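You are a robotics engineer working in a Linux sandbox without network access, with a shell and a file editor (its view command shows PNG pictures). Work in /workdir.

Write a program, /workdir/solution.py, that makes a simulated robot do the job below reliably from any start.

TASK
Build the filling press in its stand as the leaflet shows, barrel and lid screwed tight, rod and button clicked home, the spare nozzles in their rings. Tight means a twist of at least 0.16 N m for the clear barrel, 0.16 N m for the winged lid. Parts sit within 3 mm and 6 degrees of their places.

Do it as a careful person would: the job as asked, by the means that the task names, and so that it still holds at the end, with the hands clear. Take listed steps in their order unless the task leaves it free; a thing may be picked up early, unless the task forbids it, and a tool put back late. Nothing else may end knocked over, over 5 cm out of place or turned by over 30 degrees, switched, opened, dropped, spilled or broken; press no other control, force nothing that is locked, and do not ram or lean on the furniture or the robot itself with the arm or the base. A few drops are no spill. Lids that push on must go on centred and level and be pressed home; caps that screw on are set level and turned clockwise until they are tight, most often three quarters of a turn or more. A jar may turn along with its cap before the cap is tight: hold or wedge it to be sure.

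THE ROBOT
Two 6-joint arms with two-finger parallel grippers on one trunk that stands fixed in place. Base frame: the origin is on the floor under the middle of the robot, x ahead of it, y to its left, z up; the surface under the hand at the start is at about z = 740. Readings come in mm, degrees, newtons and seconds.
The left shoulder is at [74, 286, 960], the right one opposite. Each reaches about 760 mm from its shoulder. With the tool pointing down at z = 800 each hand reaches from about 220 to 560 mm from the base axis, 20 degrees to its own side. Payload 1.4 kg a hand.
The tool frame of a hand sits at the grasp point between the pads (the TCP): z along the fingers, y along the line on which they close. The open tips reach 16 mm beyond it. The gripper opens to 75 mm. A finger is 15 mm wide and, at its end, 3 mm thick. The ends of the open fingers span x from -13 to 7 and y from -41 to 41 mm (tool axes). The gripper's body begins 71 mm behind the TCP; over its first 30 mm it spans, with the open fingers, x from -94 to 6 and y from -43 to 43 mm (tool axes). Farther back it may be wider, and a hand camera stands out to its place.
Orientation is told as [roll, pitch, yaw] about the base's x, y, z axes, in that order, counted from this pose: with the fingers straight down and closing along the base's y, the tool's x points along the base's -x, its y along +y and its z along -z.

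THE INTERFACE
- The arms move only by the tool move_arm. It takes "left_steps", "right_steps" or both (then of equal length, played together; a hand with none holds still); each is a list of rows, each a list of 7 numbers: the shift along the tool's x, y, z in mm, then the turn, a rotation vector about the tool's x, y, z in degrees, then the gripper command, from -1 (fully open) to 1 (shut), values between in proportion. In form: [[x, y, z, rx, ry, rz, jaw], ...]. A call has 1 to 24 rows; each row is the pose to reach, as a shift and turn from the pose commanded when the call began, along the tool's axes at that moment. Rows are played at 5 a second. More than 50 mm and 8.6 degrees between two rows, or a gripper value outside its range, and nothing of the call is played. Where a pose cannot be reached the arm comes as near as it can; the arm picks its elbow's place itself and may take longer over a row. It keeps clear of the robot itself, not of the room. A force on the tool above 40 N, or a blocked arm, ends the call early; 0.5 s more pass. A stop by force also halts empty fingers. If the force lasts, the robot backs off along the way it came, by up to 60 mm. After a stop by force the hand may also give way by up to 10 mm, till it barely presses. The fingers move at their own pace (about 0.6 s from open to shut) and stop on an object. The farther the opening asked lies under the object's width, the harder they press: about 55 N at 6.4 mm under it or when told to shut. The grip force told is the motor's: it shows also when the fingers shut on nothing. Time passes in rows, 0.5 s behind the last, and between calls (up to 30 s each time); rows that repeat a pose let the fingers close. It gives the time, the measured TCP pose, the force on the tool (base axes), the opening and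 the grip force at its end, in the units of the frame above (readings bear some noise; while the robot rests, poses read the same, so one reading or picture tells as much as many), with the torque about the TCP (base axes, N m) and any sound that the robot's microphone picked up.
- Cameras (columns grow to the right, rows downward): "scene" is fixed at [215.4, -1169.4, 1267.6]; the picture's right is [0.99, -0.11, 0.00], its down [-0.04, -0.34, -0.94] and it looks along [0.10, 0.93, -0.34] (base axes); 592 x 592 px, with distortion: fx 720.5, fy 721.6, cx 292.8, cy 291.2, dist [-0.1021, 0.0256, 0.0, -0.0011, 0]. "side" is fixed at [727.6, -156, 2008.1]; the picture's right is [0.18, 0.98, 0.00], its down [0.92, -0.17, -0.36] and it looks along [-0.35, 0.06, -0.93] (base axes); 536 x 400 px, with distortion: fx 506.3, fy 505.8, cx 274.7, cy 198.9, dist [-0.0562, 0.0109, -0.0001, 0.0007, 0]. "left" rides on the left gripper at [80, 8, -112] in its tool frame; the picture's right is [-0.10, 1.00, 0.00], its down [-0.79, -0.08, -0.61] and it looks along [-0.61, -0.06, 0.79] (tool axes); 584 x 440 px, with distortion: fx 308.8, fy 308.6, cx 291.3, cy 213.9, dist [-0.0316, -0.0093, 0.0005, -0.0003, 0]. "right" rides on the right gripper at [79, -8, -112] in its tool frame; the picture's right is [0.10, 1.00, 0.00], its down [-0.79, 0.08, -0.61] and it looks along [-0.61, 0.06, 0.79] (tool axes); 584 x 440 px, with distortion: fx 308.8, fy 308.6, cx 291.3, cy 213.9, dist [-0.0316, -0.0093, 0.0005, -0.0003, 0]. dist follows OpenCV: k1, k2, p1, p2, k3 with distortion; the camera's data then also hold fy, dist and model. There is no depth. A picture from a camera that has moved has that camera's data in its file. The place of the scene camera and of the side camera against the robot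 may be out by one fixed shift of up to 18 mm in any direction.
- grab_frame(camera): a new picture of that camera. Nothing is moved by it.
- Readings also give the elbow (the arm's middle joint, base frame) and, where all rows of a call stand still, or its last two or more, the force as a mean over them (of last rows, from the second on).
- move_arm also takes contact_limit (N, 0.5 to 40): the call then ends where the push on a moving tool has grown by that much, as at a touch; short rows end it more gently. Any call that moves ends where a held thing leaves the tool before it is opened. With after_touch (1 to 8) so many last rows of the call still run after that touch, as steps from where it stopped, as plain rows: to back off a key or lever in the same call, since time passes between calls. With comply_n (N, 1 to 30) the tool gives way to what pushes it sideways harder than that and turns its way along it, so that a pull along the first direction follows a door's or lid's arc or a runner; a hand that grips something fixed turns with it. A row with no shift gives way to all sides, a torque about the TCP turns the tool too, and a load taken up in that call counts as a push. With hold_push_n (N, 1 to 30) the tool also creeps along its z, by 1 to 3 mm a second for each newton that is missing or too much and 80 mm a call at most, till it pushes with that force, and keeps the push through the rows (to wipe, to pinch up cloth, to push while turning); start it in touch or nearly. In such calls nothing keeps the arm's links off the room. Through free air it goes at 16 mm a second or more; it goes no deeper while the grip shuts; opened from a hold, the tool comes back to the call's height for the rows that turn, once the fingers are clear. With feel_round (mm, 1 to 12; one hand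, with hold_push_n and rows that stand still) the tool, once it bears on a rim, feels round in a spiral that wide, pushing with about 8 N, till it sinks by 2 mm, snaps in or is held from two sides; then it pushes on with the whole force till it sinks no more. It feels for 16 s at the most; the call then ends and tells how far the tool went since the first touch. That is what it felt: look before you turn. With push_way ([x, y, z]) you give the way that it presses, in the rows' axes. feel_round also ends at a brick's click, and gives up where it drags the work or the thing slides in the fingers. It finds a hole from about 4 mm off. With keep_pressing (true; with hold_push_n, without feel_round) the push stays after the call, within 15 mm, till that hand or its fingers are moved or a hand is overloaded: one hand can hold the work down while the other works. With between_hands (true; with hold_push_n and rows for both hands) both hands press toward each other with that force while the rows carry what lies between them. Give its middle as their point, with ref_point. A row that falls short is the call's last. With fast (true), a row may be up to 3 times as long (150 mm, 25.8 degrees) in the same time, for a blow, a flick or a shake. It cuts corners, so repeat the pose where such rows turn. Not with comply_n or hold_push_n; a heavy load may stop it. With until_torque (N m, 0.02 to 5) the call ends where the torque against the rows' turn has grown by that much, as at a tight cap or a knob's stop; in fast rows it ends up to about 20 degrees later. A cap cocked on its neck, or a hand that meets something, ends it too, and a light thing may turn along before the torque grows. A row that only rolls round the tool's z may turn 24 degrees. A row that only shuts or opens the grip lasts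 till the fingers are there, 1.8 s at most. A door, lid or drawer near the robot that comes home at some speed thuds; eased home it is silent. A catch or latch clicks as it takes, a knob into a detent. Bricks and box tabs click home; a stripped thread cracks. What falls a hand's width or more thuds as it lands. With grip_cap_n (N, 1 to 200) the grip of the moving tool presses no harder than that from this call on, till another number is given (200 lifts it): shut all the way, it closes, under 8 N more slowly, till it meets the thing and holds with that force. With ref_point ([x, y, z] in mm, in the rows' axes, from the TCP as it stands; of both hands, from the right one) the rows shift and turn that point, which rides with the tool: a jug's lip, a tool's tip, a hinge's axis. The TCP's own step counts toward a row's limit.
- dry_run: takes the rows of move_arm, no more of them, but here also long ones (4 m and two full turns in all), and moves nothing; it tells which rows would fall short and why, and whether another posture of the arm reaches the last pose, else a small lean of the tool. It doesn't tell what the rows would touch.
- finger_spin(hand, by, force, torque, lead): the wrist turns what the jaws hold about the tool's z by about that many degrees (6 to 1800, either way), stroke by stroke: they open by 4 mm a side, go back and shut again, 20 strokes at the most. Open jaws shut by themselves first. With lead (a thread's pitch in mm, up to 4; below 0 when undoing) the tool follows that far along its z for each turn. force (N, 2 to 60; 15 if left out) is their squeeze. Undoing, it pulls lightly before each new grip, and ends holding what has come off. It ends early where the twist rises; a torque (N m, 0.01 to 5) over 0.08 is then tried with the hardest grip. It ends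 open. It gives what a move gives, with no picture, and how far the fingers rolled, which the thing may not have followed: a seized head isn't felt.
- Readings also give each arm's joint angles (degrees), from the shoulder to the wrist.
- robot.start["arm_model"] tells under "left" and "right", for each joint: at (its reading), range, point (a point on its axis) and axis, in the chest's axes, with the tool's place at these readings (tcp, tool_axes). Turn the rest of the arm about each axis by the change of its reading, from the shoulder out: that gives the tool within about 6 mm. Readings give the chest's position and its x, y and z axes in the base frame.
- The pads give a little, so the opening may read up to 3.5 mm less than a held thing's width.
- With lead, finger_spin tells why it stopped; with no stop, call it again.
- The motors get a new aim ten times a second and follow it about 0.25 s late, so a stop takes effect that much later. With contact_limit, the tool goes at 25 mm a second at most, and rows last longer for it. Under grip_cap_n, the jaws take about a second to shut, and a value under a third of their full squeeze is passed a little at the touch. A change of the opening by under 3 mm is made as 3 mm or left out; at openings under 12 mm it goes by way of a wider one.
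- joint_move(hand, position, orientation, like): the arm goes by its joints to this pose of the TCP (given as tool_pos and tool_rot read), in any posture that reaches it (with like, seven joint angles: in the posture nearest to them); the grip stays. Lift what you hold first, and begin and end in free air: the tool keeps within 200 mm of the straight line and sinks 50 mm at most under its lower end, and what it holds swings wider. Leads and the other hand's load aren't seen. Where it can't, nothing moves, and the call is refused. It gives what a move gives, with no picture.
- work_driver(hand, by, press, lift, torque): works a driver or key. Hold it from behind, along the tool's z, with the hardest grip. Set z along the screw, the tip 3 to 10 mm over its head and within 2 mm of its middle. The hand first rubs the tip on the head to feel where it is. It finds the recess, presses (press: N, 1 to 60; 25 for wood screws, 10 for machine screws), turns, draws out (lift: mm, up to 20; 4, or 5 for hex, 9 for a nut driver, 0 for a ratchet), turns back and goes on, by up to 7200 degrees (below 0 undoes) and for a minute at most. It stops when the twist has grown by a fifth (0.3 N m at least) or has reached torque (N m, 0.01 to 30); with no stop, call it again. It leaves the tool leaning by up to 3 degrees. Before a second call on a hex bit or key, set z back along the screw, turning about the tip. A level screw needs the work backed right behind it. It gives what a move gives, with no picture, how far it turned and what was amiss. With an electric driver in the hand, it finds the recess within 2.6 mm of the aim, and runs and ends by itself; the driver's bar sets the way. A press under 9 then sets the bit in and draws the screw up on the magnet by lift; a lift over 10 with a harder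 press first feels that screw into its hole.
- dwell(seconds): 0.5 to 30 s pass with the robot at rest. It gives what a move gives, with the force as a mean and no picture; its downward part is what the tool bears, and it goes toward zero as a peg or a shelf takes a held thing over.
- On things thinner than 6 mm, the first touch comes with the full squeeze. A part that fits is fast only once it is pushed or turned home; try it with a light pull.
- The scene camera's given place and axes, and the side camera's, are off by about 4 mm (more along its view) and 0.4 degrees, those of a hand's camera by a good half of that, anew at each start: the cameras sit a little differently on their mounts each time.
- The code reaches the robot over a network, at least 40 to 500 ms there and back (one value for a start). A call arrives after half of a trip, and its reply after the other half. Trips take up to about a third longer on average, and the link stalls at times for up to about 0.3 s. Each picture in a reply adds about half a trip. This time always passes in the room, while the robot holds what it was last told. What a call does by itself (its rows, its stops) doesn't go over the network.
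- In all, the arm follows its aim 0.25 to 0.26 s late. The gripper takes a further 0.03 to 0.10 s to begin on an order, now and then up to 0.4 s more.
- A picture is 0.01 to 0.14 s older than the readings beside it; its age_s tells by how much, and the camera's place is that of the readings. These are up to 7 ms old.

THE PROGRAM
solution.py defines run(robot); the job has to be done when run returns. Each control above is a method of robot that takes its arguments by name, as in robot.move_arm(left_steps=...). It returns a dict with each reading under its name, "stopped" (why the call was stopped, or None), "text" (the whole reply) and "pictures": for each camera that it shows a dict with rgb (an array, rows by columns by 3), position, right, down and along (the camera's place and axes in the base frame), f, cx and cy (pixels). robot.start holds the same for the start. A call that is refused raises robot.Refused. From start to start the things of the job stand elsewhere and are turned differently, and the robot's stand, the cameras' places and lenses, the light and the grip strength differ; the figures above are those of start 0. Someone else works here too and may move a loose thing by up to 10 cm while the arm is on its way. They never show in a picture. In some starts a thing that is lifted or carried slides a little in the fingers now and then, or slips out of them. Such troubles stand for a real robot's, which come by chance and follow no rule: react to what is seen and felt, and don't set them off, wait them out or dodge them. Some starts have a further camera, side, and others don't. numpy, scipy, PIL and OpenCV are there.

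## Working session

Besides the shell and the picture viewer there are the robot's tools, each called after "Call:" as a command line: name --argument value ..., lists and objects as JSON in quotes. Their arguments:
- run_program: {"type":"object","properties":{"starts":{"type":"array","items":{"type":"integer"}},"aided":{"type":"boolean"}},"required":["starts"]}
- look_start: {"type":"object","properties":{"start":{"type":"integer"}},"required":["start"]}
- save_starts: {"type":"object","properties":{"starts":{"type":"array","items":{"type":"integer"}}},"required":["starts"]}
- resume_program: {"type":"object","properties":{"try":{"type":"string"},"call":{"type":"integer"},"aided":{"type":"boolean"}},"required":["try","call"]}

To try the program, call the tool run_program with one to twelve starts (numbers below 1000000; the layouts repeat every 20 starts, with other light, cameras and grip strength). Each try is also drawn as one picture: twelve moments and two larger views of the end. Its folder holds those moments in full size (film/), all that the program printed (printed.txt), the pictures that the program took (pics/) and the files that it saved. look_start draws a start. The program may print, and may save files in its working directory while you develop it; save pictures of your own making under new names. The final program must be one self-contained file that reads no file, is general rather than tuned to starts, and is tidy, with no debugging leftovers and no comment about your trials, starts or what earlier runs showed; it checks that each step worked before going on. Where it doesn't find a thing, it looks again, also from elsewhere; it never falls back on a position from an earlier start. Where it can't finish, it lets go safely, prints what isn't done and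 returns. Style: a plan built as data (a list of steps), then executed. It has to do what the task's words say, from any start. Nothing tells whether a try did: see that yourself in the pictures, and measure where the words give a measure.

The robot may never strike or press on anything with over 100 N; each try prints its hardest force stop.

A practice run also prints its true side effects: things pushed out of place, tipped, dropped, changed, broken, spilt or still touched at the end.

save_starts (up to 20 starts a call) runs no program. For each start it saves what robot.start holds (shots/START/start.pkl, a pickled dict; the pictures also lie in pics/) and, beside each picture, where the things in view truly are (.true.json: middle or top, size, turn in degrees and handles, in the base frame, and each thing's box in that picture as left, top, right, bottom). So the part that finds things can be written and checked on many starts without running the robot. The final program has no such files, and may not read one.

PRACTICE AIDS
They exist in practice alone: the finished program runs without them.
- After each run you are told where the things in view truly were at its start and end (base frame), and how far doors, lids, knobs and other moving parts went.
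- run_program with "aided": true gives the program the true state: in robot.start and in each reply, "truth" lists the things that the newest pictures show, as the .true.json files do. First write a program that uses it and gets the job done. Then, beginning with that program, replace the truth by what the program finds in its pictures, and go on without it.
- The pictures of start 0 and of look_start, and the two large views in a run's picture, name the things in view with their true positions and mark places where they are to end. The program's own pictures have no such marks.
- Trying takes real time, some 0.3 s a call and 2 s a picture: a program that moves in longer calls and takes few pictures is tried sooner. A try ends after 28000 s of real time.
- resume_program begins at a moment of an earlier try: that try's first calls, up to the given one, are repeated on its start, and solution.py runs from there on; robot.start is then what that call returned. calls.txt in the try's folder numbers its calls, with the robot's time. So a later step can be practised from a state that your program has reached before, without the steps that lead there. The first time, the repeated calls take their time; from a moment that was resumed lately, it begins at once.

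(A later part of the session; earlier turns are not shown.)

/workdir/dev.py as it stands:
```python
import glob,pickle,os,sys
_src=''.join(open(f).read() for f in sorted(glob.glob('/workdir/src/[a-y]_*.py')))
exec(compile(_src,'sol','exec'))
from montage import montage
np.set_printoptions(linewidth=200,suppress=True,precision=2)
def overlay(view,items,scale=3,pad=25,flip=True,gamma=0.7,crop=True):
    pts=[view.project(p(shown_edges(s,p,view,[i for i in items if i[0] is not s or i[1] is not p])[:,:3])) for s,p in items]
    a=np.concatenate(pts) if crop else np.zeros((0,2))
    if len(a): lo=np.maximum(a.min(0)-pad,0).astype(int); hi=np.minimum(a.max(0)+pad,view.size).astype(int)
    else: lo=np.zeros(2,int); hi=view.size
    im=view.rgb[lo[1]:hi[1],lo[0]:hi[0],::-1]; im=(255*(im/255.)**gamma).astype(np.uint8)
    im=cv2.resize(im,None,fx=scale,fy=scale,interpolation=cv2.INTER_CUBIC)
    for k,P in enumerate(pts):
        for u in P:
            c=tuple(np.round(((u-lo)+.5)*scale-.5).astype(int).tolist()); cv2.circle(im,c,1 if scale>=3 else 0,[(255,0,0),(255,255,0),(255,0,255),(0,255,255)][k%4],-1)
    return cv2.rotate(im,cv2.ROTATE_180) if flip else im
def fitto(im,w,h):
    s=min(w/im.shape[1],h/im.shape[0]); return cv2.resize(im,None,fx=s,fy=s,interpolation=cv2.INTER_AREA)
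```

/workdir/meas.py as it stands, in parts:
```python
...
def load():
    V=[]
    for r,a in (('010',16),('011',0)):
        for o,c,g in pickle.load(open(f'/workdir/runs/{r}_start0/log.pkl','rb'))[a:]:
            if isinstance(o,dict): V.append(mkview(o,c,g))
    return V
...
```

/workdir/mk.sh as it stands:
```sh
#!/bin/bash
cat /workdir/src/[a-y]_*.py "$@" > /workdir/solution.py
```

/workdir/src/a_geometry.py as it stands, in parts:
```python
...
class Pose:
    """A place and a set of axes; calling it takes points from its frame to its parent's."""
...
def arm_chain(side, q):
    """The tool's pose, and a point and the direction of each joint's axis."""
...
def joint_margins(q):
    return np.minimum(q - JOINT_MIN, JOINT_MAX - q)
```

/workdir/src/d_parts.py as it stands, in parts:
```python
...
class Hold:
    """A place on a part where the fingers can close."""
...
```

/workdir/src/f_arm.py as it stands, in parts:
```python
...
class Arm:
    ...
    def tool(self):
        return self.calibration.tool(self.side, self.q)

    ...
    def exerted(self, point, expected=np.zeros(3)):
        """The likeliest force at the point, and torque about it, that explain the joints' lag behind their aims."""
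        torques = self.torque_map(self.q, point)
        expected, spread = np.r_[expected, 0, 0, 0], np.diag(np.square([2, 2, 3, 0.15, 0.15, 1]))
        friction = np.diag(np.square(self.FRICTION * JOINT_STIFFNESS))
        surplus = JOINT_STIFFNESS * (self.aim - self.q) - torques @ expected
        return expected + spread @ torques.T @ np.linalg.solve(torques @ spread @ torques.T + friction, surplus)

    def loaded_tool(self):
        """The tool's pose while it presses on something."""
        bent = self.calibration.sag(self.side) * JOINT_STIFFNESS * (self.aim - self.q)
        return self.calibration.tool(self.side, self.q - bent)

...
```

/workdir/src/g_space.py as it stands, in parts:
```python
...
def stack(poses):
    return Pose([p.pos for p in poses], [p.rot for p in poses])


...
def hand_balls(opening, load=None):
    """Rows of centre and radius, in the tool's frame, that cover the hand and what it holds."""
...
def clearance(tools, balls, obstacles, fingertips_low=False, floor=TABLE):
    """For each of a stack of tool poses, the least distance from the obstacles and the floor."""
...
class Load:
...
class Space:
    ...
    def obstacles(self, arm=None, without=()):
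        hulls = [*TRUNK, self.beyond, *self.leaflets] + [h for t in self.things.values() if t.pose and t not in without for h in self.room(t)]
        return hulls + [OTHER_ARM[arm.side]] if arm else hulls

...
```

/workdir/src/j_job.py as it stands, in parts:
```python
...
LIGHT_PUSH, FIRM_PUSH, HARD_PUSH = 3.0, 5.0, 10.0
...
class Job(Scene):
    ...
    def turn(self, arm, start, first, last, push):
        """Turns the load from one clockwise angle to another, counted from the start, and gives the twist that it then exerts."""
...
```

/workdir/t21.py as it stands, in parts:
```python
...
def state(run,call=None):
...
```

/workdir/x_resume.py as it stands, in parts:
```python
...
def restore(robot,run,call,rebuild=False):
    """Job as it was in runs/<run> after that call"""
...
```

Call:
run_program --starts '[2,4,15,22,24,33,29,34]' --aided true

```text
start 2: the program ran to its end; ended at 366 s after 213 calls; force stops 0; side effects: none; picture: runs/040_start2/film.png
truly, at the start (base frame, mm): press stand middle [477.0, -115.0, 765.0], turned -90.0 degrees; nozzle ring middle [382.0, -239.0, 747.0], turned 82.0 degrees; pink nozzle middle [347.0, 40.0, 759.0], turned 14.0 degrees; yellow nozzle middle [215.0, 86.0, 750.0], turned 124.0 degrees; green nozzle middle [347.0, 175.0, 759.0], turned -47.0 degrees; piston middle [437.0, 70.0, 751.0], turned -75.0 degrees; clear barrel middle [357.0, -118.0, 760.0], turned 148.0 degrees; plunger rod middle [279.0, -31.0, 798.0], turned -84.0 degrees; winged lid middle [233.0, -320.0, 751.0], turned -61.0 degrees; thumb button middle [577.0, -86.0, 752.0], turned -132.0 degrees; drying block middle [273.0, 35.0, 756.0], turned -84.0 degrees; green felt pen middle [347.0, 314.0, 758.0], turned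 -90.0 degrees; pen rest middle [347.0, 309.0, 749.0], turned -90.0 degrees; crank handle middle [247.0, 360.0, 756.0], turned -90.0 degrees; thumb nut middle [422.0, 320.0, 747.0], turned -90.0 degrees; purple pen holder middle [490.0, 315.0, 782.0], turned -90.0 degrees
truly, at the end (base frame, mm): press stand middle [477.0, -115.0, 765.0], turned -90.0 degrees; nozzle ring middle [477.0, -76.0, 791.0], turned 150.0 degrees; pink nozzle middle [476.0, -176.0, 779.0], turned 34.0 degrees; yellow nozzle middle [215.0, 86.0, 750.0], turned 124.0 degrees; green nozzle middle [476.0, -134.0, 779.0], turned -70.0 degrees; piston middle [437.0, 70.0, 751.0], turned -75.0 degrees; clear barrel middle [357.0, -118.0, 760.0], turned 148.0 degrees; plunger rod middle [279.0, -31.0, 798.0], turned -84.0 degrees; winged lid middle [233.0, -320.0, 751.0], turned -61.0 degrees; thumb button middle [577.0, -86.0, 752.0], turned -132.0 degrees; rubber chuck middle [247.0, 425.0, 750.0], turned -90.0 degrees; small wheel middle [327.0, 425.0, 754.0], turned -90.0 degrees; crank handle middle [247.0, 360.0, 756.0], turned -90.0 degrees; drive wheel middle [302.0, 520.0, 753.0], turned -90.0 degrees; white boiled egg middle [252.0, 605.0, 773.0], turned -90.0 degrees; green felt pen middle [347.0, 314.0, 758.0], turned -90.0 degrees
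yellow nozzle: the right arm did not get there: out of reach
yellow nozzle: the left arm did not get there: out of reach
yellow nozzle: the right arm did not get there: out of reach
yellow nozzle: the left arm did not get there: out of reach
yellow nozzle: the left arm did not get there: out of reach
yellow nozzle: the right arm did not get there: out of reach
Stopped: the yellow nozzle could not be fitted. Not done: set in yellow nozzle, screw tight barrel, try thread lid, set in piston, click home rod, screw tight lid, click home button.
calls 213 real 421 cpu 83 MB 458

start 4: the program ran to its end; ended at 1351 s after 914 calls; force stops 0; side effects: none; picture: runs/040_start4/film.png
truly, at the start (base frame, mm): press stand middle [667.0, 38.0, 765.0], turned -95.0 degrees; nozzle ring middle [768.0, -90.0, 747.0], turned 1.0 degrees; pink nozzle middle [521.0, 156.0, 759.0], turned -27.0 degrees; yellow nozzle middle [387.0, 374.0, 759.0], turned 121.0 degrees; green nozzle middle [401.0, -45.0, 759.0], turned -145.0 degrees; piston middle [583.0, 167.0, 751.0], turned -17.0 degrees; clear barrel middle [552.0, -180.0, 760.0], turned 178.0 degrees; plunger rod middle [406.0, 92.0, 798.0], turned -103.0 degrees; winged lid middle [545.0, 68.0, 751.0], turned 1.0 degrees; thumb button middle [429.0, -120.0, 752.0], turned -150.0 degrees; drying block middle [421.0, 156.0, 756.0], turned -103.0 degrees; green felt pen middle [497.0, 464.0, 758.0], turned -90.0 degrees; pen rest middle [497.0, 459.0, 749.0], turned -90.0 degrees; crank handle middle [397.0, 510.0, 756.0], turned -90.0 degrees
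truly, at the end (base frame, mm): press stand middle [667.0, 38.0, 765.0], turned -95.0 degrees; nozzle ring middle [670.0, 78.0, 791.0], turned 83.0 degrees; pink nozzle middle [663.0, -23.0, 779.0], turned -65.0 degrees; yellow nozzle middle [670.0, 78.0, 782.0], turned 68.0 degrees; green nozzle middle [665.0, 19.0, 779.0], turned -122.0 degrees; piston middle [583.0, 167.0, 751.0], turned -17.0 degrees; clear barrel middle [670.0, 78.0, 837.0], turned 142.0 degrees; plunger rod middle [406.0, 92.0, 798.0], turned -103.0 degrees; winged lid middle [517.0, -76.0, 751.0], turned 39.0 degrees; thumb button middle [429.0, -120.0, 752.0], turned -150.0 degrees; drying block middle [421.0, 156.0, 756.0], turned -103.0 degrees; leaflet middle [838.0, 184.0, 873.0], turned -88.0 degrees
barrel: the right arm did not get there: out of reach
lid: no grasp on the lid suits its seat
lid: no grasp on the lid suits its seat
lid: no grasp on the lid suits its seat
lid: no grasp on the lid suits its seat
CRASH SystemError('same trouble again')
calls 914 real 880 cpu 135 MB 455

start 15: the program ran to its end; ended at 1591 s after 1022 calls; force stops 0; side effects: none; picture: runs/040_start15/film.png
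truly, at the start (base frame, mm): press stand middle [575.0, -33.0, 765.0], turned -94.0 degrees; nozzle ring middle [496.0, 125.0, 747.0], turned 52.0 degrees; pink nozzle middle [485.0, -50.0, 759.0], turned 117.0 degrees; yellow nozzle middle [486.0, 232.0, 759.0], turned 22.0 degrees; green nozzle middle [432.0, -94.0, 759.0], turned 22.0 degrees; piston middle [357.0, -110.0, 751.0], turned 56.0 degrees; clear barrel middle [609.0, -234.0, 760.0], turned -49.0 degrees; plunger rod middle [322.0, -29.0, 798.0], turned -83.0 degrees; winged lid middle [389.0, -245.0, 751.0], turned -76.0 degrees; thumb button middle [439.0, 7.0, 752.0], turned 168.0 degrees; crank handle middle [297.0, 410.0, 756.0], turned -90.0 degrees; rubber chuck middle [297.0, 475.0, 750.0], turned -90.0 degrees; small wheel middle [377.0, 475.0, 754.0], turned -90.0 degrees; green felt pen middle [397.0, 364.0, 758.0], turned -90.0 degrees; pen rest middle [397.0, 359.0, 749.0], turned -90.0 degrees; drive wheel middle [352.0, 570.0, 753.0], turned -90.0 degrees
truly, at the end (base frame, mm): press stand middle [575.0, -33.0, 765.0], turned -94.0 degrees; nozzle ring middle [578.0, 7.0, 791.0], turned 23.0 degrees; pink nozzle middle [570.0, -93.0, 779.0], turned 131.0 degrees; yellow nozzle middle [577.0, 7.0, 782.0], turned -56.0 degrees; green nozzle middle [573.0, -52.0, 779.0], turned 10.0 degrees; piston middle [577.0, 6.0, 812.0], turned 26.0 degrees; clear barrel middle [578.0, 7.0, 837.0], turned 96.0 degrees; plunger rod middle [577.0, 6.0, 867.0], turned -74.0 degrees; winged lid middle [578.0, 7.0, 888.0], turned -54.0 degrees; thumb button middle [578.0, 6.0, 924.0], turned 136.0 degrees; crank handle middle [297.0, 410.0, 756.0], turned -90.0 degrees; rubber chuck middle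 [297.0, 475.0, 750.0], turned -90.0 degrees; small wheel middle [377.0, 475.0, 754.0], turned -90.0 degrees; drive wheel middle [352.0, 570.0, 753.0], turned -90.0 degrees; green felt pen middle [397.0, 364.0, 758.0], turned -90.0 degrees; pen rest middle [397.0, 359.0, 749.0], turned -90.0 degrees
The filling press is built.
calls 1022 real 1096 cpu 133 MB 454

start 22: the program ran to its end; ended at 1166 s after 692 calls; force stops 0; side effects: none; picture: runs/040_start22/film.png
truly, at the start (base frame, mm): press stand middle [477.0, -115.0, 765.0], turned -90.0 degrees; nozzle ring middle [382.0, -239.0, 747.0], turned 82.0 degrees; pink nozzle middle [347.0, 40.0, 759.0], turned 14.0 degrees; yellow nozzle middle [215.0, 86.0, 750.0], turned 124.0 degrees; green nozzle middle [347.0, 175.0, 759.0], turned -47.0 degrees; piston middle [437.0, 70.0, 751.0], turned -75.0 degrees; clear barrel middle [357.0, -118.0, 760.0], turned 148.0 degrees; plunger rod middle [279.0, -31.0, 798.0], turned -84.0 degrees; winged lid middle [233.0, -320.0, 751.0], turned -61.0 degrees; thumb button middle [577.0, -86.0, 752.0], turned -132.0 degrees; drying block middle [273.0, 35.0, 756.0], turned -84.0 degrees; green felt pen middle [347.0, 314.0, 758.0], turned -90.0 degrees; pen rest middle [347.0, 309.0, 749.0], turned -90.0 degrees; crank handle middle [247.0, 360.0, 756.0], turned -90.0 degrees; thumb nut middle [422.0, 320.0, 747.0], turned -90.0 degrees; purple pen holder middle [490.0, 315.0, 782.0], turned -90.0 degrees
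truly, at the end (base frame, mm): press stand middle [477.0, -115.0, 765.0], turned -90.0 degrees; nozzle ring middle [477.0, -75.0, 791.0], turned 147.0 degrees; pink nozzle middle [476.0, -175.0, 779.0], turned 22.0 degrees; yellow nozzle middle [477.0, -75.0, 782.0], turned -48.0 degrees; green nozzle middle [476.0, -135.0, 779.0], turned -70.0 degrees; piston middle [478.0, -75.0, 812.0], turned -84.0 degrees; clear barrel middle [477.0, -75.0, 837.0], turned 10.0 degrees; plunger rod middle [477.0, -75.0, 867.0], turned -138.0 degrees; winged lid middle [477.0, -75.0, 888.0], turned 177.0 degrees; thumb button middle [477.0, -75.0, 924.0], turned 171.0 degrees; rubber chuck middle [247.0, 425.0, 750.0], turned -90.0 degrees; small wheel middle [327.0, 425.0, 754.0], turned -90.0 degrees; crank handle middle [247.0, 360.0, 756.0], turned -90.0 degrees; drive wheel middle [302.0, 520.0, 753.0], turned -90.0 degrees; white boiled egg middle [252.0, 605.0, 773.0], turned -90.0 degrees; green felt pen middle [347.0, 314.0, 758.0], turned -90.0 degrees
yellow nozzle: the right arm did not get there: out of reach
yellow nozzle: the left arm did not get there: out of reach
yellow nozzle: the fingers missed the yellow nozzle
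The filling press is built.
calls 692 real 847 cpu 113 MB 456

start 24: the program ran to its end; ended at 1701 s after 969 calls; force stops 0; side effects: none; picture: runs/040_start24/film.png
truly, at the start (base frame, mm): press stand middle [667.0, 38.0, 765.0], turned -95.0 degrees; nozzle ring middle [768.0, -90.0, 747.0], turned 1.0 degrees; pink nozzle middle [521.0, 156.0, 759.0], turned -27.0 degrees; yellow nozzle middle [387.0, 374.0, 759.0], turned 121.0 degrees; green nozzle middle [401.0, -45.0, 759.0], turned -145.0 degrees; piston middle [583.0, 167.0, 751.0], turned -17.0 degrees; clear barrel middle [552.0, -180.0, 760.0], turned 178.0 degrees; plunger rod middle [406.0, 92.0, 798.0], turned -103.0 degrees; winged lid middle [545.0, 68.0, 751.0], turned 1.0 degrees; thumb button middle [429.0, -120.0, 752.0], turned -150.0 degrees; drying block middle [421.0, 156.0, 756.0], turned -103.0 degrees; green felt pen middle [497.0, 464.0, 758.0], turned -90.0 degrees; pen rest middle [497.0, 459.0, 749.0], turned -90.0 degrees; crank handle middle [397.0, 510.0, 756.0], turned -90.0 degrees
truly, at the end (base frame, mm): press stand middle [667.0, 38.0, 765.0], turned -95.0 degrees; nozzle ring middle [670.0, 78.0, 791.0], turned 83.0 degrees; pink nozzle middle [663.0, -22.0, 779.0], turned -56.0 degrees; yellow nozzle middle [670.0, 78.0, 782.0], turned 69.0 degrees; green nozzle middle [666.0, 20.0, 779.0], turned -112.0 degrees; piston middle [583.0, 167.0, 751.0], turned -17.0 degrees; clear barrel middle [670.0, 78.0, 837.0], turned 126.0 degrees; plunger rod middle [406.0, 92.0, 798.0], turned -103.0 degrees; winged lid middle [517.0, -75.0, 751.0], turned 75.0 degrees; thumb button middle [429.0, -120.0, 752.0], turned -150.0 degrees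; drying block middle [421.0, 156.0, 756.0], turned -103.0 degrees; leaflet middle [838.0, 184.0, 873.0], turned -88.0 degrees
barrel: the fingers did not get round the barrel
barrel: the fingers did not get round the barrel
barrel: the fingers did not get round the barrel
lid: no grasp on the lid suits its seat
lid: no grasp on the lid suits its seat
lid: no grasp on the lid suits its seat
lid: no grasp on the lid suits its seat
CRASH SystemError('same trouble again')
calls 969 real 977 cpu 138 MB 455

start 33: the program ran to its end; ended at 982 s after 624 calls; force stops 0; side effects: none; picture: runs/040_start33/film.png
truly, at the start (base frame, mm): press stand middle [565.0, 23.0, 765.0], turned 105.0 degrees; nozzle ring middle [367.0, -98.0, 747.0], turned 172.0 degrees; pink nozzle middle [283.0, -96.0, 759.0], turned 15.0 degrees; yellow nozzle middle [276.0, 132.0, 759.0], turned -13.0 degrees; green nozzle middle [332.0, 6.0, 759.0], turned -166.0 degrees; piston middle [275.0, -198.0, 751.0], turned 64.0 degrees; clear barrel middle [544.0, -146.0, 760.0], turned -93.0 degrees; plunger rod middle [335.0, 64.0, 798.0], turned -98.0 degrees; winged lid middle [574.0, -262.0, 751.0], turned 24.0 degrees; thumb button middle [444.0, -72.0, 752.0], turned -141.0 degrees; drying block middle [344.0, 129.0, 756.0], turned -98.0 degrees; green felt pen middle [397.0, 364.0, 758.0], turned -90.0 degrees; pen rest middle [397.0, 359.0, 749.0], turned -90.0 degrees; crank handle middle [297.0, 410.0, 756.0], turned -90.0 degrees; thumb nut middle [472.0, 370.0, 747.0], turned -90.0 degrees
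truly, at the end (base frame, mm): press stand middle [564.0, 24.0, 765.0], turned 104.0 degrees; nozzle ring middle [573.0, -15.0, 791.0], turned 164.0 degrees; pink nozzle middle [549.0, 83.0, 779.0], turned 45.0 degrees; yellow nozzle middle [573.0, -15.0, 782.0], turned -62.0 degrees; green nozzle middle [561.0, 42.0, 779.0], turned 164.0 degrees; piston middle [574.0, -15.0, 812.0], turned 2.0 degrees; clear barrel middle [573.0, -15.0, 837.0], turned -152.0 degrees; plunger rod middle [574.0, -15.0, 867.0], turned -115.0 degrees; winged lid middle [573.0, -15.0, 890.0], turned -2.0 degrees; thumb button middle [574.0, -15.0, 924.0], turned -143.0 degrees; crank handle middle [297.0, 410.0, 756.0], turned -90.0 degrees; rubber chuck middle [297.0, 475.0, 750.0], turned -90.0 degrees; small wheel middle [377.0, 475.0, 754.0], turned -90.0 degrees; green felt pen middle [397.0, 364.0, 758.0], turned -90.0 degrees; drive wheel middle [352.0, 570.0, 753.0], turned -90.0 degrees; pen rest middle [397.0, 359.0, 749.0], turned -90.0 degrees
The filling press is built.
calls 624 real 774 cpu 107 MB 454

start 29: the program ran to its end; ended at 1629 s after 840 calls; force stops 0; side effects: none; picture: runs/040_start29/film.png
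truly, at the start (base frame, mm): press stand middle [495.0, 94.0, 765.0], turned -84.0 degrees; nozzle ring middle [427.0, 377.0, 747.0], turned -95.0 degrees; pink nozzle middle [204.0, 29.0, 759.0], turned -59.0 degrees; yellow nozzle middle [439.0, 251.0, 759.0], turned 65.0 degrees; green nozzle middle [218.0, 189.0, 759.0], turned 84.0 degrees; piston middle [226.0, 126.0, 751.0], turned -153.0 degrees; clear barrel middle [532.0, -97.0, 760.0], turned 5.0 degrees; plunger rod middle [300.0, 151.0, 798.0], turned -88.0 degrees; winged lid middle [371.0, -129.0, 751.0], turned 65.0 degrees; thumb button middle [373.0, 21.0, 752.0], turned 73.0 degrees; drying block middle [297.0, 217.0, 756.0], turned -88.0 degrees; green felt pen middle [347.0, 514.0, 758.0], turned -90.0 degrees; pen rest middle [347.0, 509.0, 749.0], turned -90.0 degrees; thumb nut middle [422.0, 520.0, 747.0], turned -90.0 degrees; purple pen holder middle [490.0, 515.0, 782.0], turned -90.0 degrees; leaflet middle [729.0, 127.0, 873.0], turned -95.0 degrees
truly, at the end (base frame, mm): press stand middle [494.0, 94.0, 765.0], turned -86.0 degrees; nozzle ring middle [490.0, 134.0, 791.0], turned -148.0 degrees; pink nozzle middle [498.0, 33.0, 779.0], turned 172.0 degrees; yellow nozzle middle [491.0, 134.0, 782.0], turned 16.0 degrees; green nozzle middle [495.0, 75.0, 779.0], turned 119.0 degrees; piston middle [491.0, 133.0, 812.0], turned -47.0 degrees; clear barrel middle [490.0, 134.0, 837.0], turned 134.0 degrees; plunger rod middle [491.0, 133.0, 867.0], turned -43.0 degrees; winged lid middle [490.0, 134.0, 888.0], turned 124.0 degrees; thumb button middle [491.0, 133.0, 924.0], turned 90.0 degrees; green felt pen middle [347.0, 514.0, 758.0], turned -90.0 degrees; crank handle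 middle [247.0, 560.0, 756.0], turned -90.0 degrees; pen rest middle [347.0, 509.0, 749.0], turned -90.0 degrees; thumb nut middle [422.0, 520.0, 747.0], turned -90.0 degrees; rubber chuck middle [247.0, 625.0, 750.0], turned -90.0 degrees; small wheel middle [327.0, 625.0, 754.0], turned -90.0 degrees
barrel: the right arm did not get there: stopped in row 5 (right hand): the held thing left the tool; the commanded pose is now the measured one
The filling press is built.
calls 840 real 1032 cpu 114 MB 458

start 34: the program ran to its end; ended at 998 s after 618 calls; force stops 0; side effects: none; picture: runs/040_start34/film.png
truly, at the start (base frame, mm): press stand middle [529.0, -6.0, 765.0], turned 89.0 degrees; nozzle ring middle [531.0, 152.0, 747.0], turned -128.0 degrees; pink nozzle middle [312.0, 2.0, 759.0], turned 171.0 degrees; yellow nozzle middle [483.0, 302.0, 759.0], turned 21.0 degrees; green nozzle middle [482.0, 244.0, 759.0], turned 88.0 degrees; piston middle [423.0, 25.0, 751.0], turned 27.0 degrees; clear barrel middle [254.0, -114.0, 760.0], turned -162.0 degrees; plunger rod middle [317.0, 120.0, 798.0], turned -92.0 degrees; winged lid middle [566.0, -193.0, 751.0], turned 27.0 degrees; thumb button middle [440.0, -103.0, 752.0], turned -85.0 degrees; drying block middle [319.0, 186.0, 756.0], turned -92.0 degrees; leaflet middle [709.0, 92.0, 873.0], turned -85.0 degrees; green felt pen middle [397.0, 464.0, 758.0], turned -90.0 degrees; pen rest middle [397.0, 459.0, 749.0], turned -90.0 degrees; thumb nut middle [472.0, 470.0, 747.0], turned -90.0 degrees
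truly, at the end (base frame, mm): press stand middle [529.0, -6.0, 765.0], turned 88.0 degrees; nozzle ring middle [528.0, -46.0, 791.0], turned -154.0 degrees; pink nozzle middle [530.0, 55.0, 779.0], turned 165.0 degrees; yellow nozzle middle [528.0, -45.0, 782.0], turned -80.0 degrees; green nozzle middle [529.0, 13.0, 779.0], turned 44.0 degrees; piston middle [528.0, -46.0, 812.0], turned 9.0 degrees; clear barrel middle [528.0, -46.0, 837.0], turned -148.0 degrees; plunger rod middle [528.0, -46.0, 867.0], turned -132.0 degrees; winged lid middle [528.0, -46.0, 888.0], turned 11.0 degrees; thumb button middle [528.0, -46.0, 924.0], turned -97.0 degrees; crank handle middle [297.0, 510.0, 756.0], turned -90.0 degrees; green felt pen middle [397.0, 464.0, 758.0], turned -90.0 degrees; rubber chuck middle [297.0, 575.0, 750.0], turned -90.0 degrees; pen rest middle [397.0, 459.0, 749.0], turned -90.0 degrees; small wheel middle [377.0, 575.0, 754.0], turned -90.0 degrees; thumb nut middle [472.0, 470.0, 747.0], turned -90.0 degrees
The filling press is built.
calls 618 real 768 cpu 98 MB 460
```

```bash
cd /workdir && grep -n "=====" runs/040_start33/log.txt | tail -3; awk '/===== screw_tight lid/,/===== click_home button/' runs/040_start33/log.txt | sed -e 's/array//g' -e 's/  */ /g' | cut -c1-170
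```

```text
147:421 ===== click_home rod
168:462 ===== screw_tight lid
221:587 ===== click_home button
462 ===== screw_tight lid
462 take lid right tilt 0 3.5 False [ 499.2 -199.68 740. ] ('relay', ([ 325., -175., 740.]), np.True_)
465 measure lid 0.85 367 [-2.16 -1.81 -1.77 -0.02 0.05 0.23]
469 grip [-0.13 -0.49 -0.13] [-0.33 -0.09 -0.13] 47.4
472 in hand 0.8 333 [-0.5 0.21 -0.59 0.08 0.71 0.15]
475 in hand 0.78 333 [-0.52 0.23 -0.58 -0. 0.78 0.2 ]
477 put down [-3.12 -2.21 -1.3 -0.3 0.54 -0.21]
479 take lid left tilt 45 3.5 False [ 321.82 -177.24 740. ] to goal
484 measure lid 0.82 345 [-2.47 -2.71 0.72 -0.05 0.16 0.51]
488 grip [ 0.14 0.5 -0.41] [-0.16 1.3 -1. ] 47.9
491 in hand 0.76 300 [-0.23 0.09 -0.88 0.24 -0.16 -0.69]
494 in hand 0.84 299 [-0.25 -0.01 -0.74 0.29 0.05 -0.85]
498 glance 0 120
498 measure stand 0.78 632 [ 0.53 -1.23 0.62 -0.01 0. -1.12]
498 refined 0.69 275 [ 0.47 1.53 -0.6 ]
505 over at [ 0.3 0.5 37.8] lean [-0. -0.2] yaw 15.1 F [ 0.4 0.1 -0.6]
506 touch at [ 1. 1.5 24.7] lean [ 0.3 -0.5] yaw 15.1 F [ 1. -0.2 -1. ]
507 over at [ 0.5 -0.2 27.7] lean [ 0.2 -0.1] yaw 15.0 F [-0. 0. 0.6]
508 touch at [ 0.2 1.4 16.2] lean [ 0.5 -0.2] yaw 14.8 F [ 0.9 -0.7 -1.1]
511 over at [ 0. 0.9 14.8] lean [ 0.2 -0.2] yaw 15.0 F [-0.1 0.3 0.6]
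512 touch at [-1.4 -0.7 9.4] lean [-0.4 0.5] yaw 15.0 F [ 0.8 -0.2 -1.8]
513 rocked at [-0.1 1.1 8. ] lean [0.7 0.4] yaw 14.8 F [ 0.1 -0.5 -3.2]
514 down at [-0.9 1.9 8.1] lean [0.5 0.5] yaw 14.8 F [ 0. -0.2 -3. ]
515 turned 40 left 680 [0.23]
518 stroke right 52 3.5
522 measure lid 0.89 289 [-0.67 2.08 1.19 0.1 0.19 -0.41]
526 glance 0 80
526 measure stand 0.84 736 [-1.24 0.79 1.37 -0.07 0.15 0.84]
526 refined 0.78 498 [-0.55 0.15 0.09]
530 grip [ 0.42 -0.4 0.32] [ 0.72 -0.6 0.03] 48.0
533 turned 105 left 575 [0.16 0.27 0.24]
536 stroke right 52 16.5
539 measure lid 0.91 325 [ 0.67 0.06 1.05 -0. 0.17 -1.9 ]
543 glance 0 80
543 measure stand 0.9 715 [ 0.28 0.65 1.2 -0.09 0.04 0.53]
543 refined 0.88 480 [-0.05 -0.4 -0.52]
547 grip [ 0.57 -0.29 0.75] [ 0.86 -0.59 0.55] 20.0
550 turned 100 left 473 [0.17 0.21 0.41]
553 stroke right 52 3.5
556 measure lid 0.89 315 [-0.39 -0.88 1.13 -0.02 0.2 0.06]
560 glance 0 80
560 measure stand 0.88 695 [-0.39 -0.04 0.83 -0.09 0.06 -0.04]
560 refined 0.82 500 [ 0.02 -0.17 -0.21]
563 grip [-0.65 -0.27 0.12] [-0.16 -0.87 -0.48] 47.9
566 turned 110 left 363 [0.21 0.22 0.25]
569 stroke right 70 3.5
573 measure lid 0.83 311 [ 0.29 -0.9 0.94 0.2 0.35 -0.91]
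573 measure stand 0.83 385 [-0.23 -0.56 1.23 0.19 0.32 -0.22]
579 grip [-0.65 0.12 0.53] [-0.18 -0.09 0.85] 47.9
582 turned 130 left 232 [0.17 0.23 0.81]
587 measure stand 0.77 70 [ 1.92 0.76 2. 0.01 -0.01 -0.89]
587 check lid 0.88 310 [ 0.11 -0.49 2.05 -0.07 0.48 -0.36]
587 truth ([574.0, -15.0, 890.0], [878.0, 901.0], -5.0, 0)
587 ===== click_home button
```

```bash
cd /workdir && grep -h "turned" runs/03[4-7]*/log.txt runs/040*/log.txt | sed -e 's/  */ /g' | awk '{ if ($NF+0>=0.45 || $(NF-1)+0>=0.45) print}' | cut -c1-150 | awk '{print}' | tail -70
```

```text
1091 turned 45 left 675 [0.08]
1197 turned 33 left -13 [0.18 0.29 0.34 0.39 0.4 0.47 0.45 0.71]
1382 turned 40 left 680 [0.12]
1481 turned 36 left -16 [0.17 0.2 0.27 0.41 0.37 0.43 0.45 0.69]
1766 turned 9 left -14 [0.43 0.56]
288 turned 196 left -11 [0.1 0.14 0.1 0.1 0.13 0.13 0.09 0.12 0.09 0.07 0.13 0.13 0.2 0.31 0.32 0.31 0.4 0.35 0.61]
562 turned 54 left -8 [0.16 0.11 0.08 0.1 0.24 0.28 0.35 0.35 0.38 0.39 0.56]
304 turned 20 left 700 [0.11]
421 turned 30 left -5 [0.22 0.12 0.28 0.28 0.54]
684 turned 90 left -14 [0.31 0.29 0.21 0.33 0.38 0.33 0.36 0.36 0.41 0.28 0.42 0.36 0.25 0.29 0.4 0.29 0.4 0.4 0.37 0.48 0.34 0.46 0.6 ]
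215 turned 35 left 685 [0.16]
342 turned 48 left -18 [0.2 0.15 0.22 0.29 0.34 0.46 0.48 0.43 0.4 0.48 0.76]
351 turned 194 left -14 [0.09 0.16 0.1 0.12 0.1 0.1 0.16 0.12 0.1 0.09 0.06 0.18 0.23 0.29 0.36 0.36 0.35 0.41 0.54]
574 turned 42 left -11 [0.16 0.12 0.23 0.24 0.32 0.4 0.37 0.36 0.52]
249 turned 30 left 690 [0.12]
360 turned 72 left -12 [0.06 0.1 0.13 0.15 0.13 0.17 0.13 0.2 0.36 0.32 0.36 0.46 0.38 0.37 0.75]
543 turned 40 left 680 [0.17]
642 turned 108 left -8 [0.23 0.16 0.25 0.18 0.19 0.1 0.21 0.16 0.24 0.26 0.33 0.31 0.36 0.41 0.42 0.38 0.51]
311 turned 164 left -14 [0.14 0.14 0.15 0.07 0.11 0.14 0.14 0.09 0.11 0.16 0.11 0.22 0.34 0.37 0.47 0.42 0.36 0.45 0.67]
628 turned 15 left -15 [0.29 0.4 0.65]
217 turned 45 left 675 [0.15]
318 turned 57 left -22 [0.17 0.19 0.15 0.14 0.15 0.27 0.29 0.42 0.45 0.44 0.58]
637 turned 140 left -15 [0.16 0.18 0.25 0.22 0.12 0.29 0.18 0.22 0.28 0.23 0.19 0.21 0.28 0.38 0.44 0.46 0.34 0.47 0.57]
825 turned 69 left -15 [0.11 0.13 0.19 0.15 0.14 0.08 0.22 0.33 0.29 0.38 0.4 0.46 0.49 0.89]
308 turned 48 left -13 [0.14 0.09 0.16 0.23 0.32 0.35 0.35 0.35 0.33 0.37 0.59]
613 turned 87 left -11 [0.08 0.05 0.12 0.2 0.15 0.14 0.15 0.18 0.15 0.24 0.25 0.35 0.37 0.4 0.45 0.41 0.79]
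247 turned 25 left 695 [0.1]
385 turned 95 left -5 [0.18 0.26 0.31 0.27 0.13 0.25 0.33 0.12 0.16 0.26 0.23 0.23 0.35 0.35 0.41 0.5 ]
685 turned 40 left 680 [0.12]
804 turned 63 left -13 [0.14 0.07 0.08 0.08 0.04 0.17 0.2 0.31 0.39 0.44 0.31 0.44 0.84]
1098 turned 40 left 680 [0.22]
1235 turned 30 left -11 [0.23 0.42 0.32 0.33 0.36 0.44 0.47 0.74]
319 turned 132 left -12 [0.18 0.09 0.12 0.05 0.14 0.14 0.18 0.21 0.17 0.16 0.21 0.27 0.36 0.34 0.34 0.47 0.43 0.62]
521 turned 0 left 660 []
618 turned 81 left -11 [0.2 0.24 0.16 0.14 0.15 0.18 0.14 0.12 0.24 0.26 0.34 0.34 0.45 0.37 0.5 0.77]
227 turned 25 left 695 [0.17]
372 turned 72 left -12 [0.13 0.12 0.21 0.14 0.12 0.22 0.11 0.14 0.23 0.41 0.41 0.39 0.44 0.57]
592 turned 40 left 680 [0.12]
749 turned 60 left -15 [0.21 0.17 0.2 0.17 0.19 0.24 0.35 0.32 0.37 0.38 0.4 0.36 0.52]
253 turned 40 left 680 [0.06]
351 turned 72 left -22 [0.1 0.11 0.03 0.05 0.05 0.09 0.12 0.25 0.31 0.37 0.31 0.37 0.47 0.47 0.67]
553 turned 35 left 685 [0.16]
652 turned 54 left -19 [0.23 0.19 0.18 0.19 0.2 0.38 0.39 0.32 0.39 0.43 0.45 0.83]
887 turned 69 left 1 [0.29 0.23 0.24 0.23 0.31 0.28 0.22 0.35 0.24 0.19 0.3 0.4 0.34 0.54]
335 turned 154 left -14 [-0.04 0. 0.1 0.08 0.08 0.08 0.09 0.02 0.08 0.12 0.15 0.17 0.23 0.41 0.36 0.42 0.42 0.52]
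606 turned 54 left -9 [0.13 0.07 0.14 0.17 0.15 0.23 0.33 0.43 0.43 0.41 0.74]
295 turned 196 left -11 [0.1 0.15 0.1 0.13 0.09 0.12 0.1 0.13 0.1 0.16 0.15 0.17 0.19 0.29 0.33 0.36 0.34 0.64]
556 turned 196 left -11 [0.09 0.11 0.06 0.13 0.15 0.15 0.05 0.09 0.12 0.15 0.13 0.18 0.17 0.32 0.34 0.36 0.33 0.37 0.59]
771 turned 75 left -10 [0.09 0.1 0.14 0.08 0.15 0.15 0.18 0.18 0.29 0.35 0.35 0.41 0.42 0.42 0.79]
243 turned 25 left 695 [0.15]
383 turned 66 left -6 [0.27 0.15 0.16 0.14 0.09 0.16 0.12 0.2 0.25 0.38 0.44 0.51]
606 turned 25 left 695 [0.11]
749 turned 75 left -15 [0.13 0.1 0.21 0.1 0.14 0.14 0.18 0.23 0.33 0.26 0.33 0.42 0.47 0.48 0.56]
868 turned 35 left 685 [0.07]
976 turned 119 left 7 [0.24 0.17 0.32 0.16 0.27 0.27 0.19 0.28 0.22 0.24 0.27 0.48 0.49 0.62]
420 turned 146 left -11 [0.08 0.12 0.13 0.12 0.07 0.11 0.08 0.09 0.12 0.16 0.11 0.24 0.27 0.35 0.38 0.35 0.56]
653 turned 110 left -11 [0.09 0.1 0.07 0.16 0.13 0.13 0.1 0.13 0.11 0.17 0.3 0.31 0.4 0.46 0.45 0.44 0.67]
358 turned 35 left 685 [0.16]
540 turned 84 left -14 [0.18 0.26 0.27 0.22 0.18 0.37 0.2 0.24 0.16 0.33 0.23 0.33 0.3 0.27 0.48 0.55]
341 turned 199 left -14 [0.13 0.13 0.09 0.17 0.13 0.1 0.15 0.09 0.11 0.12 0.1 0.08 0.22 0.23 0.35 0.4 0.36 0.4 0.68]
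604 turned 202 left -17 [0.09 0.13 0.14 0.13 0.11 0.16 0.06 0.08 0.09 0.15 0.11 0.1 0.15 0.21 0.26 0.38 0.36 0.42 0.65]
805 turned 75 left -10 [0.14 0.16 0.06 0.11 0.16 0.12 0.18 0.18 0.26 0.3 0.33 0.37 0.36 0.47 0.81]
222 turned 40 left 680 [0.06]
336 turned 57 left -12 [0.02 0.1 0.12 0.14 0.16 0.28 0.31 0.37 0.4 0.38 0.46 0.69]
515 turned 40 left 680 [0.23]
582 turned 130 left 232 [0.17 0.23 0.81]
312 turned 135 left -15 [0.05 0.13 0.1 0.09 0.12 0.13 0.09 0.07 0.12 0.13 0.08 0.23 0.31 0.23 0.4 0.41 0.36 0.54]
562 turned 81 left -11 [ 0.08 0.08 0.02 -0.02 0.05 0.08 -0. 0.03 0.09 0.2 0.27 0.38 0.32 0.41 0.71]
322 turned 35 left 685 [0.27]
488 turned 69 left -14 [0.31 0.23 0.24 0.29 0.31 0.33 0.28 0.28 0.28 0.16 0.38 0.37 0.4 0.35 0.52]
```

```bash
cd /workdir && python3 - <<'EOF'
from t21 import *
j=state('040_start33',582); a=j.arms['right']; print(a.aim, joint_margins(a.aim)); print(a.tool.pos, a.tool.rot)
b=hand_balls(a.width); print('gap',clearance(stack([a.tool]),b,j.space.obstacles(a,[t for t in j.things.values() if t.name not in ('green nozzle','pink nozzle','block','button')])))
print([h.corners.round() for h in j.space.leaflets][0][:12])
print(arm_chain('right',a.aim)[1])
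j=state('040_start33',579); a=j.arms['right']; print(a.aim)
EOF
ls runs/040_start33/film runs/040_start33/pics | tail -32; sed -n '578,584p' runs/040_start33/calls.txt
```

```text
[ 43.6   64.7   45.83  45.49 156.27  63.07] [129.4   53.3   23.83  42.51  21.73  54.93]
[560.88 -10.85 870.2 ] [[-0.34  0.57  0.75]
 [ 0.18  0.82 -0.54]
 [-0.92 -0.05 -0.38]]
gap [59.25]
[[ 619. -341.  680.]
 [ 830. -341. 1037.]
 [ 673.  108.  680.]
 [ 884.  108. 1037.]
 [ 874. -341.  680.]
 [1085. -341. 1037.]
 [ 928.  108.  680.]
 [1139.  108. 1037.]]
[[  60.   -300.    960.  ]
 [  74.48 -286.21  960.  ]
 [ 247.34 -121.61 1072.8 ]
 [ 428.73   51.13 1043.07]
 [ 450.52   71.87  975.46]
 [ 450.52   71.87  975.46]]
[ 14.37  64.33  42.98  46.87  22.51 -59.88]
542_left.json
542_left.png
545_left.json
545_left.png
571_right.json
571_right.png
574_right.json
574_right.png
589_right.json
589_right.png
592_right.json
592_right.png
606_right.json
606_right.png
609_right.json
609_right.png
624_right.json
624_right.png
638_right.json
638_right.png
641_right.json
641_right.png
649_right.json
649_right.png
652_right.json
652_right.png
655_right.json
655_right.png
671_right.json
671_right.png
674_right.json
674_right.png
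578 908.2 s move_arm
579 910.0 s move_arm
580 912.8 s move_arm
581 915.4 s move_arm
582 917.9 s move_arm
583 918.8 s move_arm
584 920.8 s move_arm
```

```bash
cd /workdir && cat > x_e1.py <<'EOF'
def run(robot):
    j=restore(robot,'040_start33',579); arm=j.arms['right']; lid=j.things['lid']
    S=pickle.load(open('/workdir/runs/040_start33/st582.pkl','rb')); load=S['arms']['right'][2]
    arm.load=Load(lid,Hold(*load[1]),Pose(*load[2]),Pose(*load[2])); lid.pose=None
    start=arm.loaded_tool(); a=0
    for b in (45,90,100,110,115,120,125,130):
        t=j.turn(arm,start,a,b,LIGHT_PUSH); a=b
        print(b,round(t,2),arm.q.round(0),(arm.aim-arm.q).round(1),arm.exerted((start*arm.load.pose).pos,-Z*3).round(2))
    robot.grab_frame(camera='scene'); robot.grab_frame(camera='right')
EOF
./mk.sh x_job.py x_resume.py x_e1.py
```

```text
(no output)
```

Call:
resume_program --try "040_start33" --call 579

```text
start 33: the program ran to its end; ended at 924 s after 10 calls; force stops 0; side effects: fp lid is still touched; picture: runs/041_start33/film.png
truly, at the start (base frame, mm): press stand middle [565.0, 23.0, 765.0], turned 105.0 degrees; nozzle ring middle [367.0, -98.0, 747.0], turned 172.0 degrees; pink nozzle middle [283.0, -96.0, 759.0], turned 15.0 degrees; yellow nozzle middle [276.0, 132.0, 759.0], turned -13.0 degrees; green nozzle middle [332.0, 6.0, 759.0], turned -166.0 degrees; piston middle [275.0, -198.0, 751.0], turned 64.0 degrees; clear barrel middle [544.0, -146.0, 760.0], turned -93.0 degrees; plunger rod middle [335.0, 64.0, 798.0], turned -98.0 degrees; winged lid middle [574.0, -262.0, 751.0], turned 24.0 degrees; thumb button middle [444.0, -72.0, 752.0], turned -141.0 degrees; drying block middle [344.0, 129.0, 756.0], turned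 -98.0 degrees; green felt pen middle [397.0, 364.0, 758.0], turned -90.0 degrees; pen rest middle [397.0, 359.0, 749.0], turned -90.0 degrees; crank handle middle [297.0, 410.0, 756.0], turned -90.0 degrees; thumb nut middle [472.0, 370.0, 747.0], turned -90.0 degrees
truly, at the end (base frame, mm): press stand middle [564.0, 24.0, 765.0], turned 104.0 degrees; nozzle ring middle [574.0, -15.0, 792.0], turned 161.0 degrees; pink nozzle middle [549.0, 83.0, 779.0], turned 45.0 degrees; yellow nozzle middle [574.0, -15.0, 782.0], turned -65.0 degrees; green nozzle middle [561.0, 42.0, 779.0], turned 164.0 degrees; piston middle [574.0, -15.0, 813.0], turned 1.0 degrees; clear barrel middle [574.0, -15.0, 837.0], turned -155.0 degrees; plunger rod middle [574.0, -16.0, 867.0], turned -116.0 degrees; winged lid middle [574.0, -16.0, 890.0], turned -5.0 degrees; thumb button middle [444.0, -72.0, 752.0], turned -141.0 degrees; crank handle middle [297.0, 410.0, 756.0], turned -90.0 degrees; leaflet middle [783.0, -121.0, 873.0], turned -97.0 degrees; rubber chuck middle [297.0, 475.0, 750.0], turned -90.0 degrees; small wheel middle [377.0, 475.0, 754.0], turned -90.0 degrees; green felt pen middle [397.0, 364.0, 758.0], turned -90.0 degrees; drive wheel middle [352.0, 570.0, 753.0], turned -90.0 degrees
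45 0.22 [ 22.  38. 104. -30.  65.  -8.] [ 0.1  0.9  0.9  4.2  1.3 -0.1] [-0.7   0.18 -3.27 -0.14 -0.05 -0.22]
90 0.29 [ 37.  38. 102. -28. 120.  14.] [0.2 1.4 0.3 4.1 0.6 0.1] [-1.    0.42 -3.01 -0.11  0.01 -0.29]
100 0.24 [ 39.  41.  95. -20. 132.  21.] [0.1 1.3 0.6 3.2 0.2 0.2] [-0.76  0.29 -2.86 -0.06 -0.   -0.24]
110 0.4 [ 41.  45.  87.  -9. 142.  29.] [ 0.1  1.7 -0.1  3.5  0.   0.6] [-0.88  0.48 -3.57 -0.04  0.04 -0.4 ]
115 0.3 [ 42.  47.  80.   0. 147.  35.] [ 0.1  1.5  0.4  2.5 -0.4  0.5] [-0.58  0.39 -3.2  -0.03  0.   -0.3 ]
120 0.38 [ 43.  51.  73.  11. 151.  42.] [ 0.1  1.6  0.2  2.4 -0.7  0.6] [-0.77  0.49 -3.36 -0.03  0.01 -0.38]
125 0.59 [ 43.  55.  63.  24. 155.  51.] [ 0.   2.  -0.5  2.9 -1.   0.9] [-1.42  0.45 -3.93 -0.    0.04 -0.59]
130 0.52 [ 44.  63.  46.  44. 158.  62.] [ 0.   1.8 -0.1  1.9 -1.5  0.8] [-1.12  0.39 -3.42 -0.03 -0.   -0.52]
```

```bash
cd /workdir && grep -n "=====\|TROUBLE" runs/040_start24/log.txt | cut -c1-120 | head -20; awk '/===== set_in ring/,/===== set_in yellow/' runs/040_start24/log.txt | sed -e 's/array//g' -e 's/  */ /g' | cut -c1-150 | head -30; awk '/===== screw_tight barrel/,/===== try_thread/' runs/040_start24/log.txt | sed -e 's/array//g' -e 's/  */ /g' | grep -v "measure\|glance\|refined" | cut -c1-150
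```

```text
13:75 ===== set_in green nozzle
24:105 ===== set_in pink nozzle
35:137 ===== set_in ring
59:234 ===== set_in yellow nozzle
70:262 ===== screw_tight barrel
84:295 TROUBLE the fingers did not get round the barrel
88:308 TROUBLE the fingers did not get round the barrel
117:395 TROUBLE the fingers did not get round the barrel
163:545 ===== try_thread lid
200:651 TROUBLE no grasp on the lid suits its seat
237:760 TROUBLE no grasp on the lid suits its seat
274:867 TROUBLE no grasp on the lid suits its seat
311:969 TROUBLE no grasp on the lid suits its seat
338:    log("TROUBLE", trouble)
137 ===== set_in ring
137 drag ring right [728.18 -96.6 765.61] 45 [-61.28 -51.42 0. ]
141 measure ring 0.97 379 [ 5.34 0.16 -1.35 -0.01 0.1 -0.58]
144 dragged [ 3.46 1.14 -0.41] [-66.4 -44.71 -12.07] ([768.0, -90.0, 747.0], [740.0, 755.0], 1.0, 0)
165 locate ring 6
165 find ring [0.73 0.3 0.27] (([ 725.75, -115.85, 765. ]), 90) ([741.0, -121.0, 765.0], [727.0, 803.0], -49.0, 90)
165 take ring right tilt -37 15 False [ 731.34 -110.85 765. ] None
168 measure ring 0.78 400 [ 3.34 0.55 -2.07 0.03 0.05 -0.01]
178 grip [0.9 0.54 2.73] [4.85 0.11 9.62] 50.7
181 let down [482.63 -39.99 755.47] 35 lean 3
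209 locate ring 6
209 find ring [0.94 0.73 0.28] (([496.58, -48.31, 747.5 ]), 0) ([513.0, -51.0, 747.0], [740.0, 755.0], 68.0, 0)
209 take ring left tilt 45 7.5 False [496.58 -48.31 740. ] to goal
214 measure ring 0.98 348 [ 0.22 -1.49 -0.18 -0.11 0.31 0.3 ]
218 grip [-0.7 0.67 -0.57] [-1.62 -0.93 0.36] 49.0
221 in hand 0.85 241 [-0.7 0.03 -0.32 0.21 0.59 -0.08]
224 in hand 0.89 241 [-0.73 0.03 -0.31 0.18 0.42 -0.11]
224 measure stand 0.85 519 [ 0.36 -0.9 0.35 -0.13 0.24 -0.05]
227 over at [ 0.3 -0.8 11.6] lean [-0.2 0.2] yaw 0.0 F [ 1.1 0.1 -1.3]
228 touch at [ 1. -0.5 2.6] lean [ 0. -0.] yaw -0.1 F [ 1.3 -0.1 -1.8]
229 down at [ 1.4 -0.1 0.6] lean [ 0.4 -0.2] yaw -0.1 F [-0.7 0.2 -2.5]
234 measure stand 0.86 433 [-1.05 -2.76 1.27 -0.11 0.18 -0.22]
234 check ring 0.89 263 [-0.54 -0.08 -0.09 -0.06 0.39 0.01]
234 truth ([670.0, 78.0, 791.0], [784.0, 799.0], 85.0, 0)
234 ===== set_in yellow nozzle
262 ===== screw_tight barrel
262 take barrel right tilt -75 70 False [ 588.54 -178.71 760.55] ('relay', ([441.93, 27.23, 760.55]), np.False_)
271 grip [ 0.35 1.54 -1. ] [1.24 3.3 0.27] 39.8
274 wider 0.68 0.64 [ 1.31 1.15 1.51 -0.07 1.02 -0.64]
274 in hand 0.64 359 [ 1.28 0.72 0.76 -0.03 0.74 -0.41]
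277 in hand 0.74 359 [ 1.44 0.77 1.42 -0.03 1.01 -0.42]
279 put down [-1.19 -1.33 2.05 -0.61 0.44 -0.01]
281 take barrel left tilt 45 70 False [440.67 25.77 760.55] to goal
286 take barrel left tilt 45 70 False [449.16 13.98 760.55] to goal
295 off [ 0.25 -1.58 6.32 -0.13 -0.1 0.03] [ 0.91 -0.05 -1.95] [-0.08 1.09 0.72 -1.14 -0.06 -0.25]
295 TROUBLE the fingers did not get round the barrel
299 take barrel left tilt 45 70 False [449.29 14.71 760.55] to goal
308 off [ 0.17 -0.48 6.24 -0.15 -0.2 0.08] [ 0.75 0.03 -2.03] [-0.06 1.27 0.27 -0.83 -0.3 -0.36]
308 TROUBLE the fingers did not get round the barrel
312 take barrel right tilt -45 70 False [449.13 14.09 760.55] ('relay', ([ 500., -150., 740.]), np.True_)
322 grip [ 0.84 0.7 -0.61] [ 1.26 2. -0.15] 39.4
325 wider 0.65 0.66 [1.08 0.34 0.47 0.01 0.36 0.04]
325 in hand 0.66 372 [1.03 0.34 0.51 0.01 0.34 0.05]
328 in hand 0.78 372 [1.42 0.12 0.09 0.04 0.58 0.13]
330 put down [ 0.27 0.94 3.59 -0.64 -0.05 0.07]
332 take barrel left tilt 45 70 False [ 500.31 -149.4 740. ] to goal
343 grip [-1.22 -0.57 -1.07] [-2.44 -2.45 -0.61] 40.5
346 in hand 0.93 346 [-0.78 1.19 -1.59 -0.19 0.69 0.79]
349 in hand 0.86 343 [-0.6 0.45 -1.11 0.08 1.33 -0.35]
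355 over at [ 0.4 -1.3 16.6] lean [-0.2 0.1] yaw -0.1 F [0. 0.1 0.5]
356 touch at [ 0.3 -0.9 7. ] lean [-0.3 -0.1] yaw 0.2 F [ 1.1 -0.2 -1.5]
357 down at [ 1.9 -1.3 7.1] lean [-0.2 -0.1] yaw 0.1 F [ 0.2 -0. -3. ]
358 turned 35 left 685 [0.16]
361 stroke left 52 70
377 grip [ 1.75 -0.44 4.5 ] [1.43 2.14 4.01] 40.1
379 turned 85 left 600 [0.15 0.15]
382 stroke left 60 70
395 off [-1.75 0.7 -4.83 0.22 0.47 0.14] [0.01 0.16 0.16] [-0.05 -0.15 -0.02 -0.04 -0.03 -0.04]
395 TROUBLE the fingers did not get round the barrel
399 stroke left 60 70
411 grip [-0.28 -0.39 -0.49] [-1.18 -0.28 -1.32] 40.1
414 turned 95 left 505 [0.15 0.2 0.16]
417 stroke left 60 70
430 grip [-0.52 -1.18 0.64] [-0.81 -1.37 0.48] 40.1
433 turned 95 left 410 [0.24 0.3 0.35]
436 stroke left 52 70
448 grip [ 0.72 -0.32 0.53] [0.41 0.08 0.65] 40.1
450 turned 80 left 330 [0.04 0.3 ]
453 stroke left 52 70
466 grip [0.97 0.35 0.49] [ 1.05 -1.82 3.37] 40.1
468 turned 75 left 255 [0.24 0.22]
471 stroke left 60 70
486 grip [ 0.06 -0.53 -1.36] [-0.04 -0.03 -0.02] 40.1
489 turned 100 left 155 [0.16 0.18 0.23]
492 stroke left 52 70
505 grip [ 0.42 -0.67 -3.15] [ 0.1 -0.16 -3.28] 40.1
507 turned 85 left 70 [0.16 0.3 ]
510 stroke left 60 70
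524 grip [-0.08 -1.27 0.72] [-0.23 -0.27 0.19] 40.3
540 turned 84 left -14 [0.18 0.26 0.27 0.22 0.18 0.37 0.2 0.24 0.16 0.33 0.23 0.33 0.3 0.27 0.48 0.55]
545 check barrel 0.88 258 [ 0.68 0.18 -0.31 -0.27 0.11 -1.37]
545 truth ([670.0, 78.0, 837.0], [787.0, 887.0], 126.0, 0)
545 ===== try_thread lid
```

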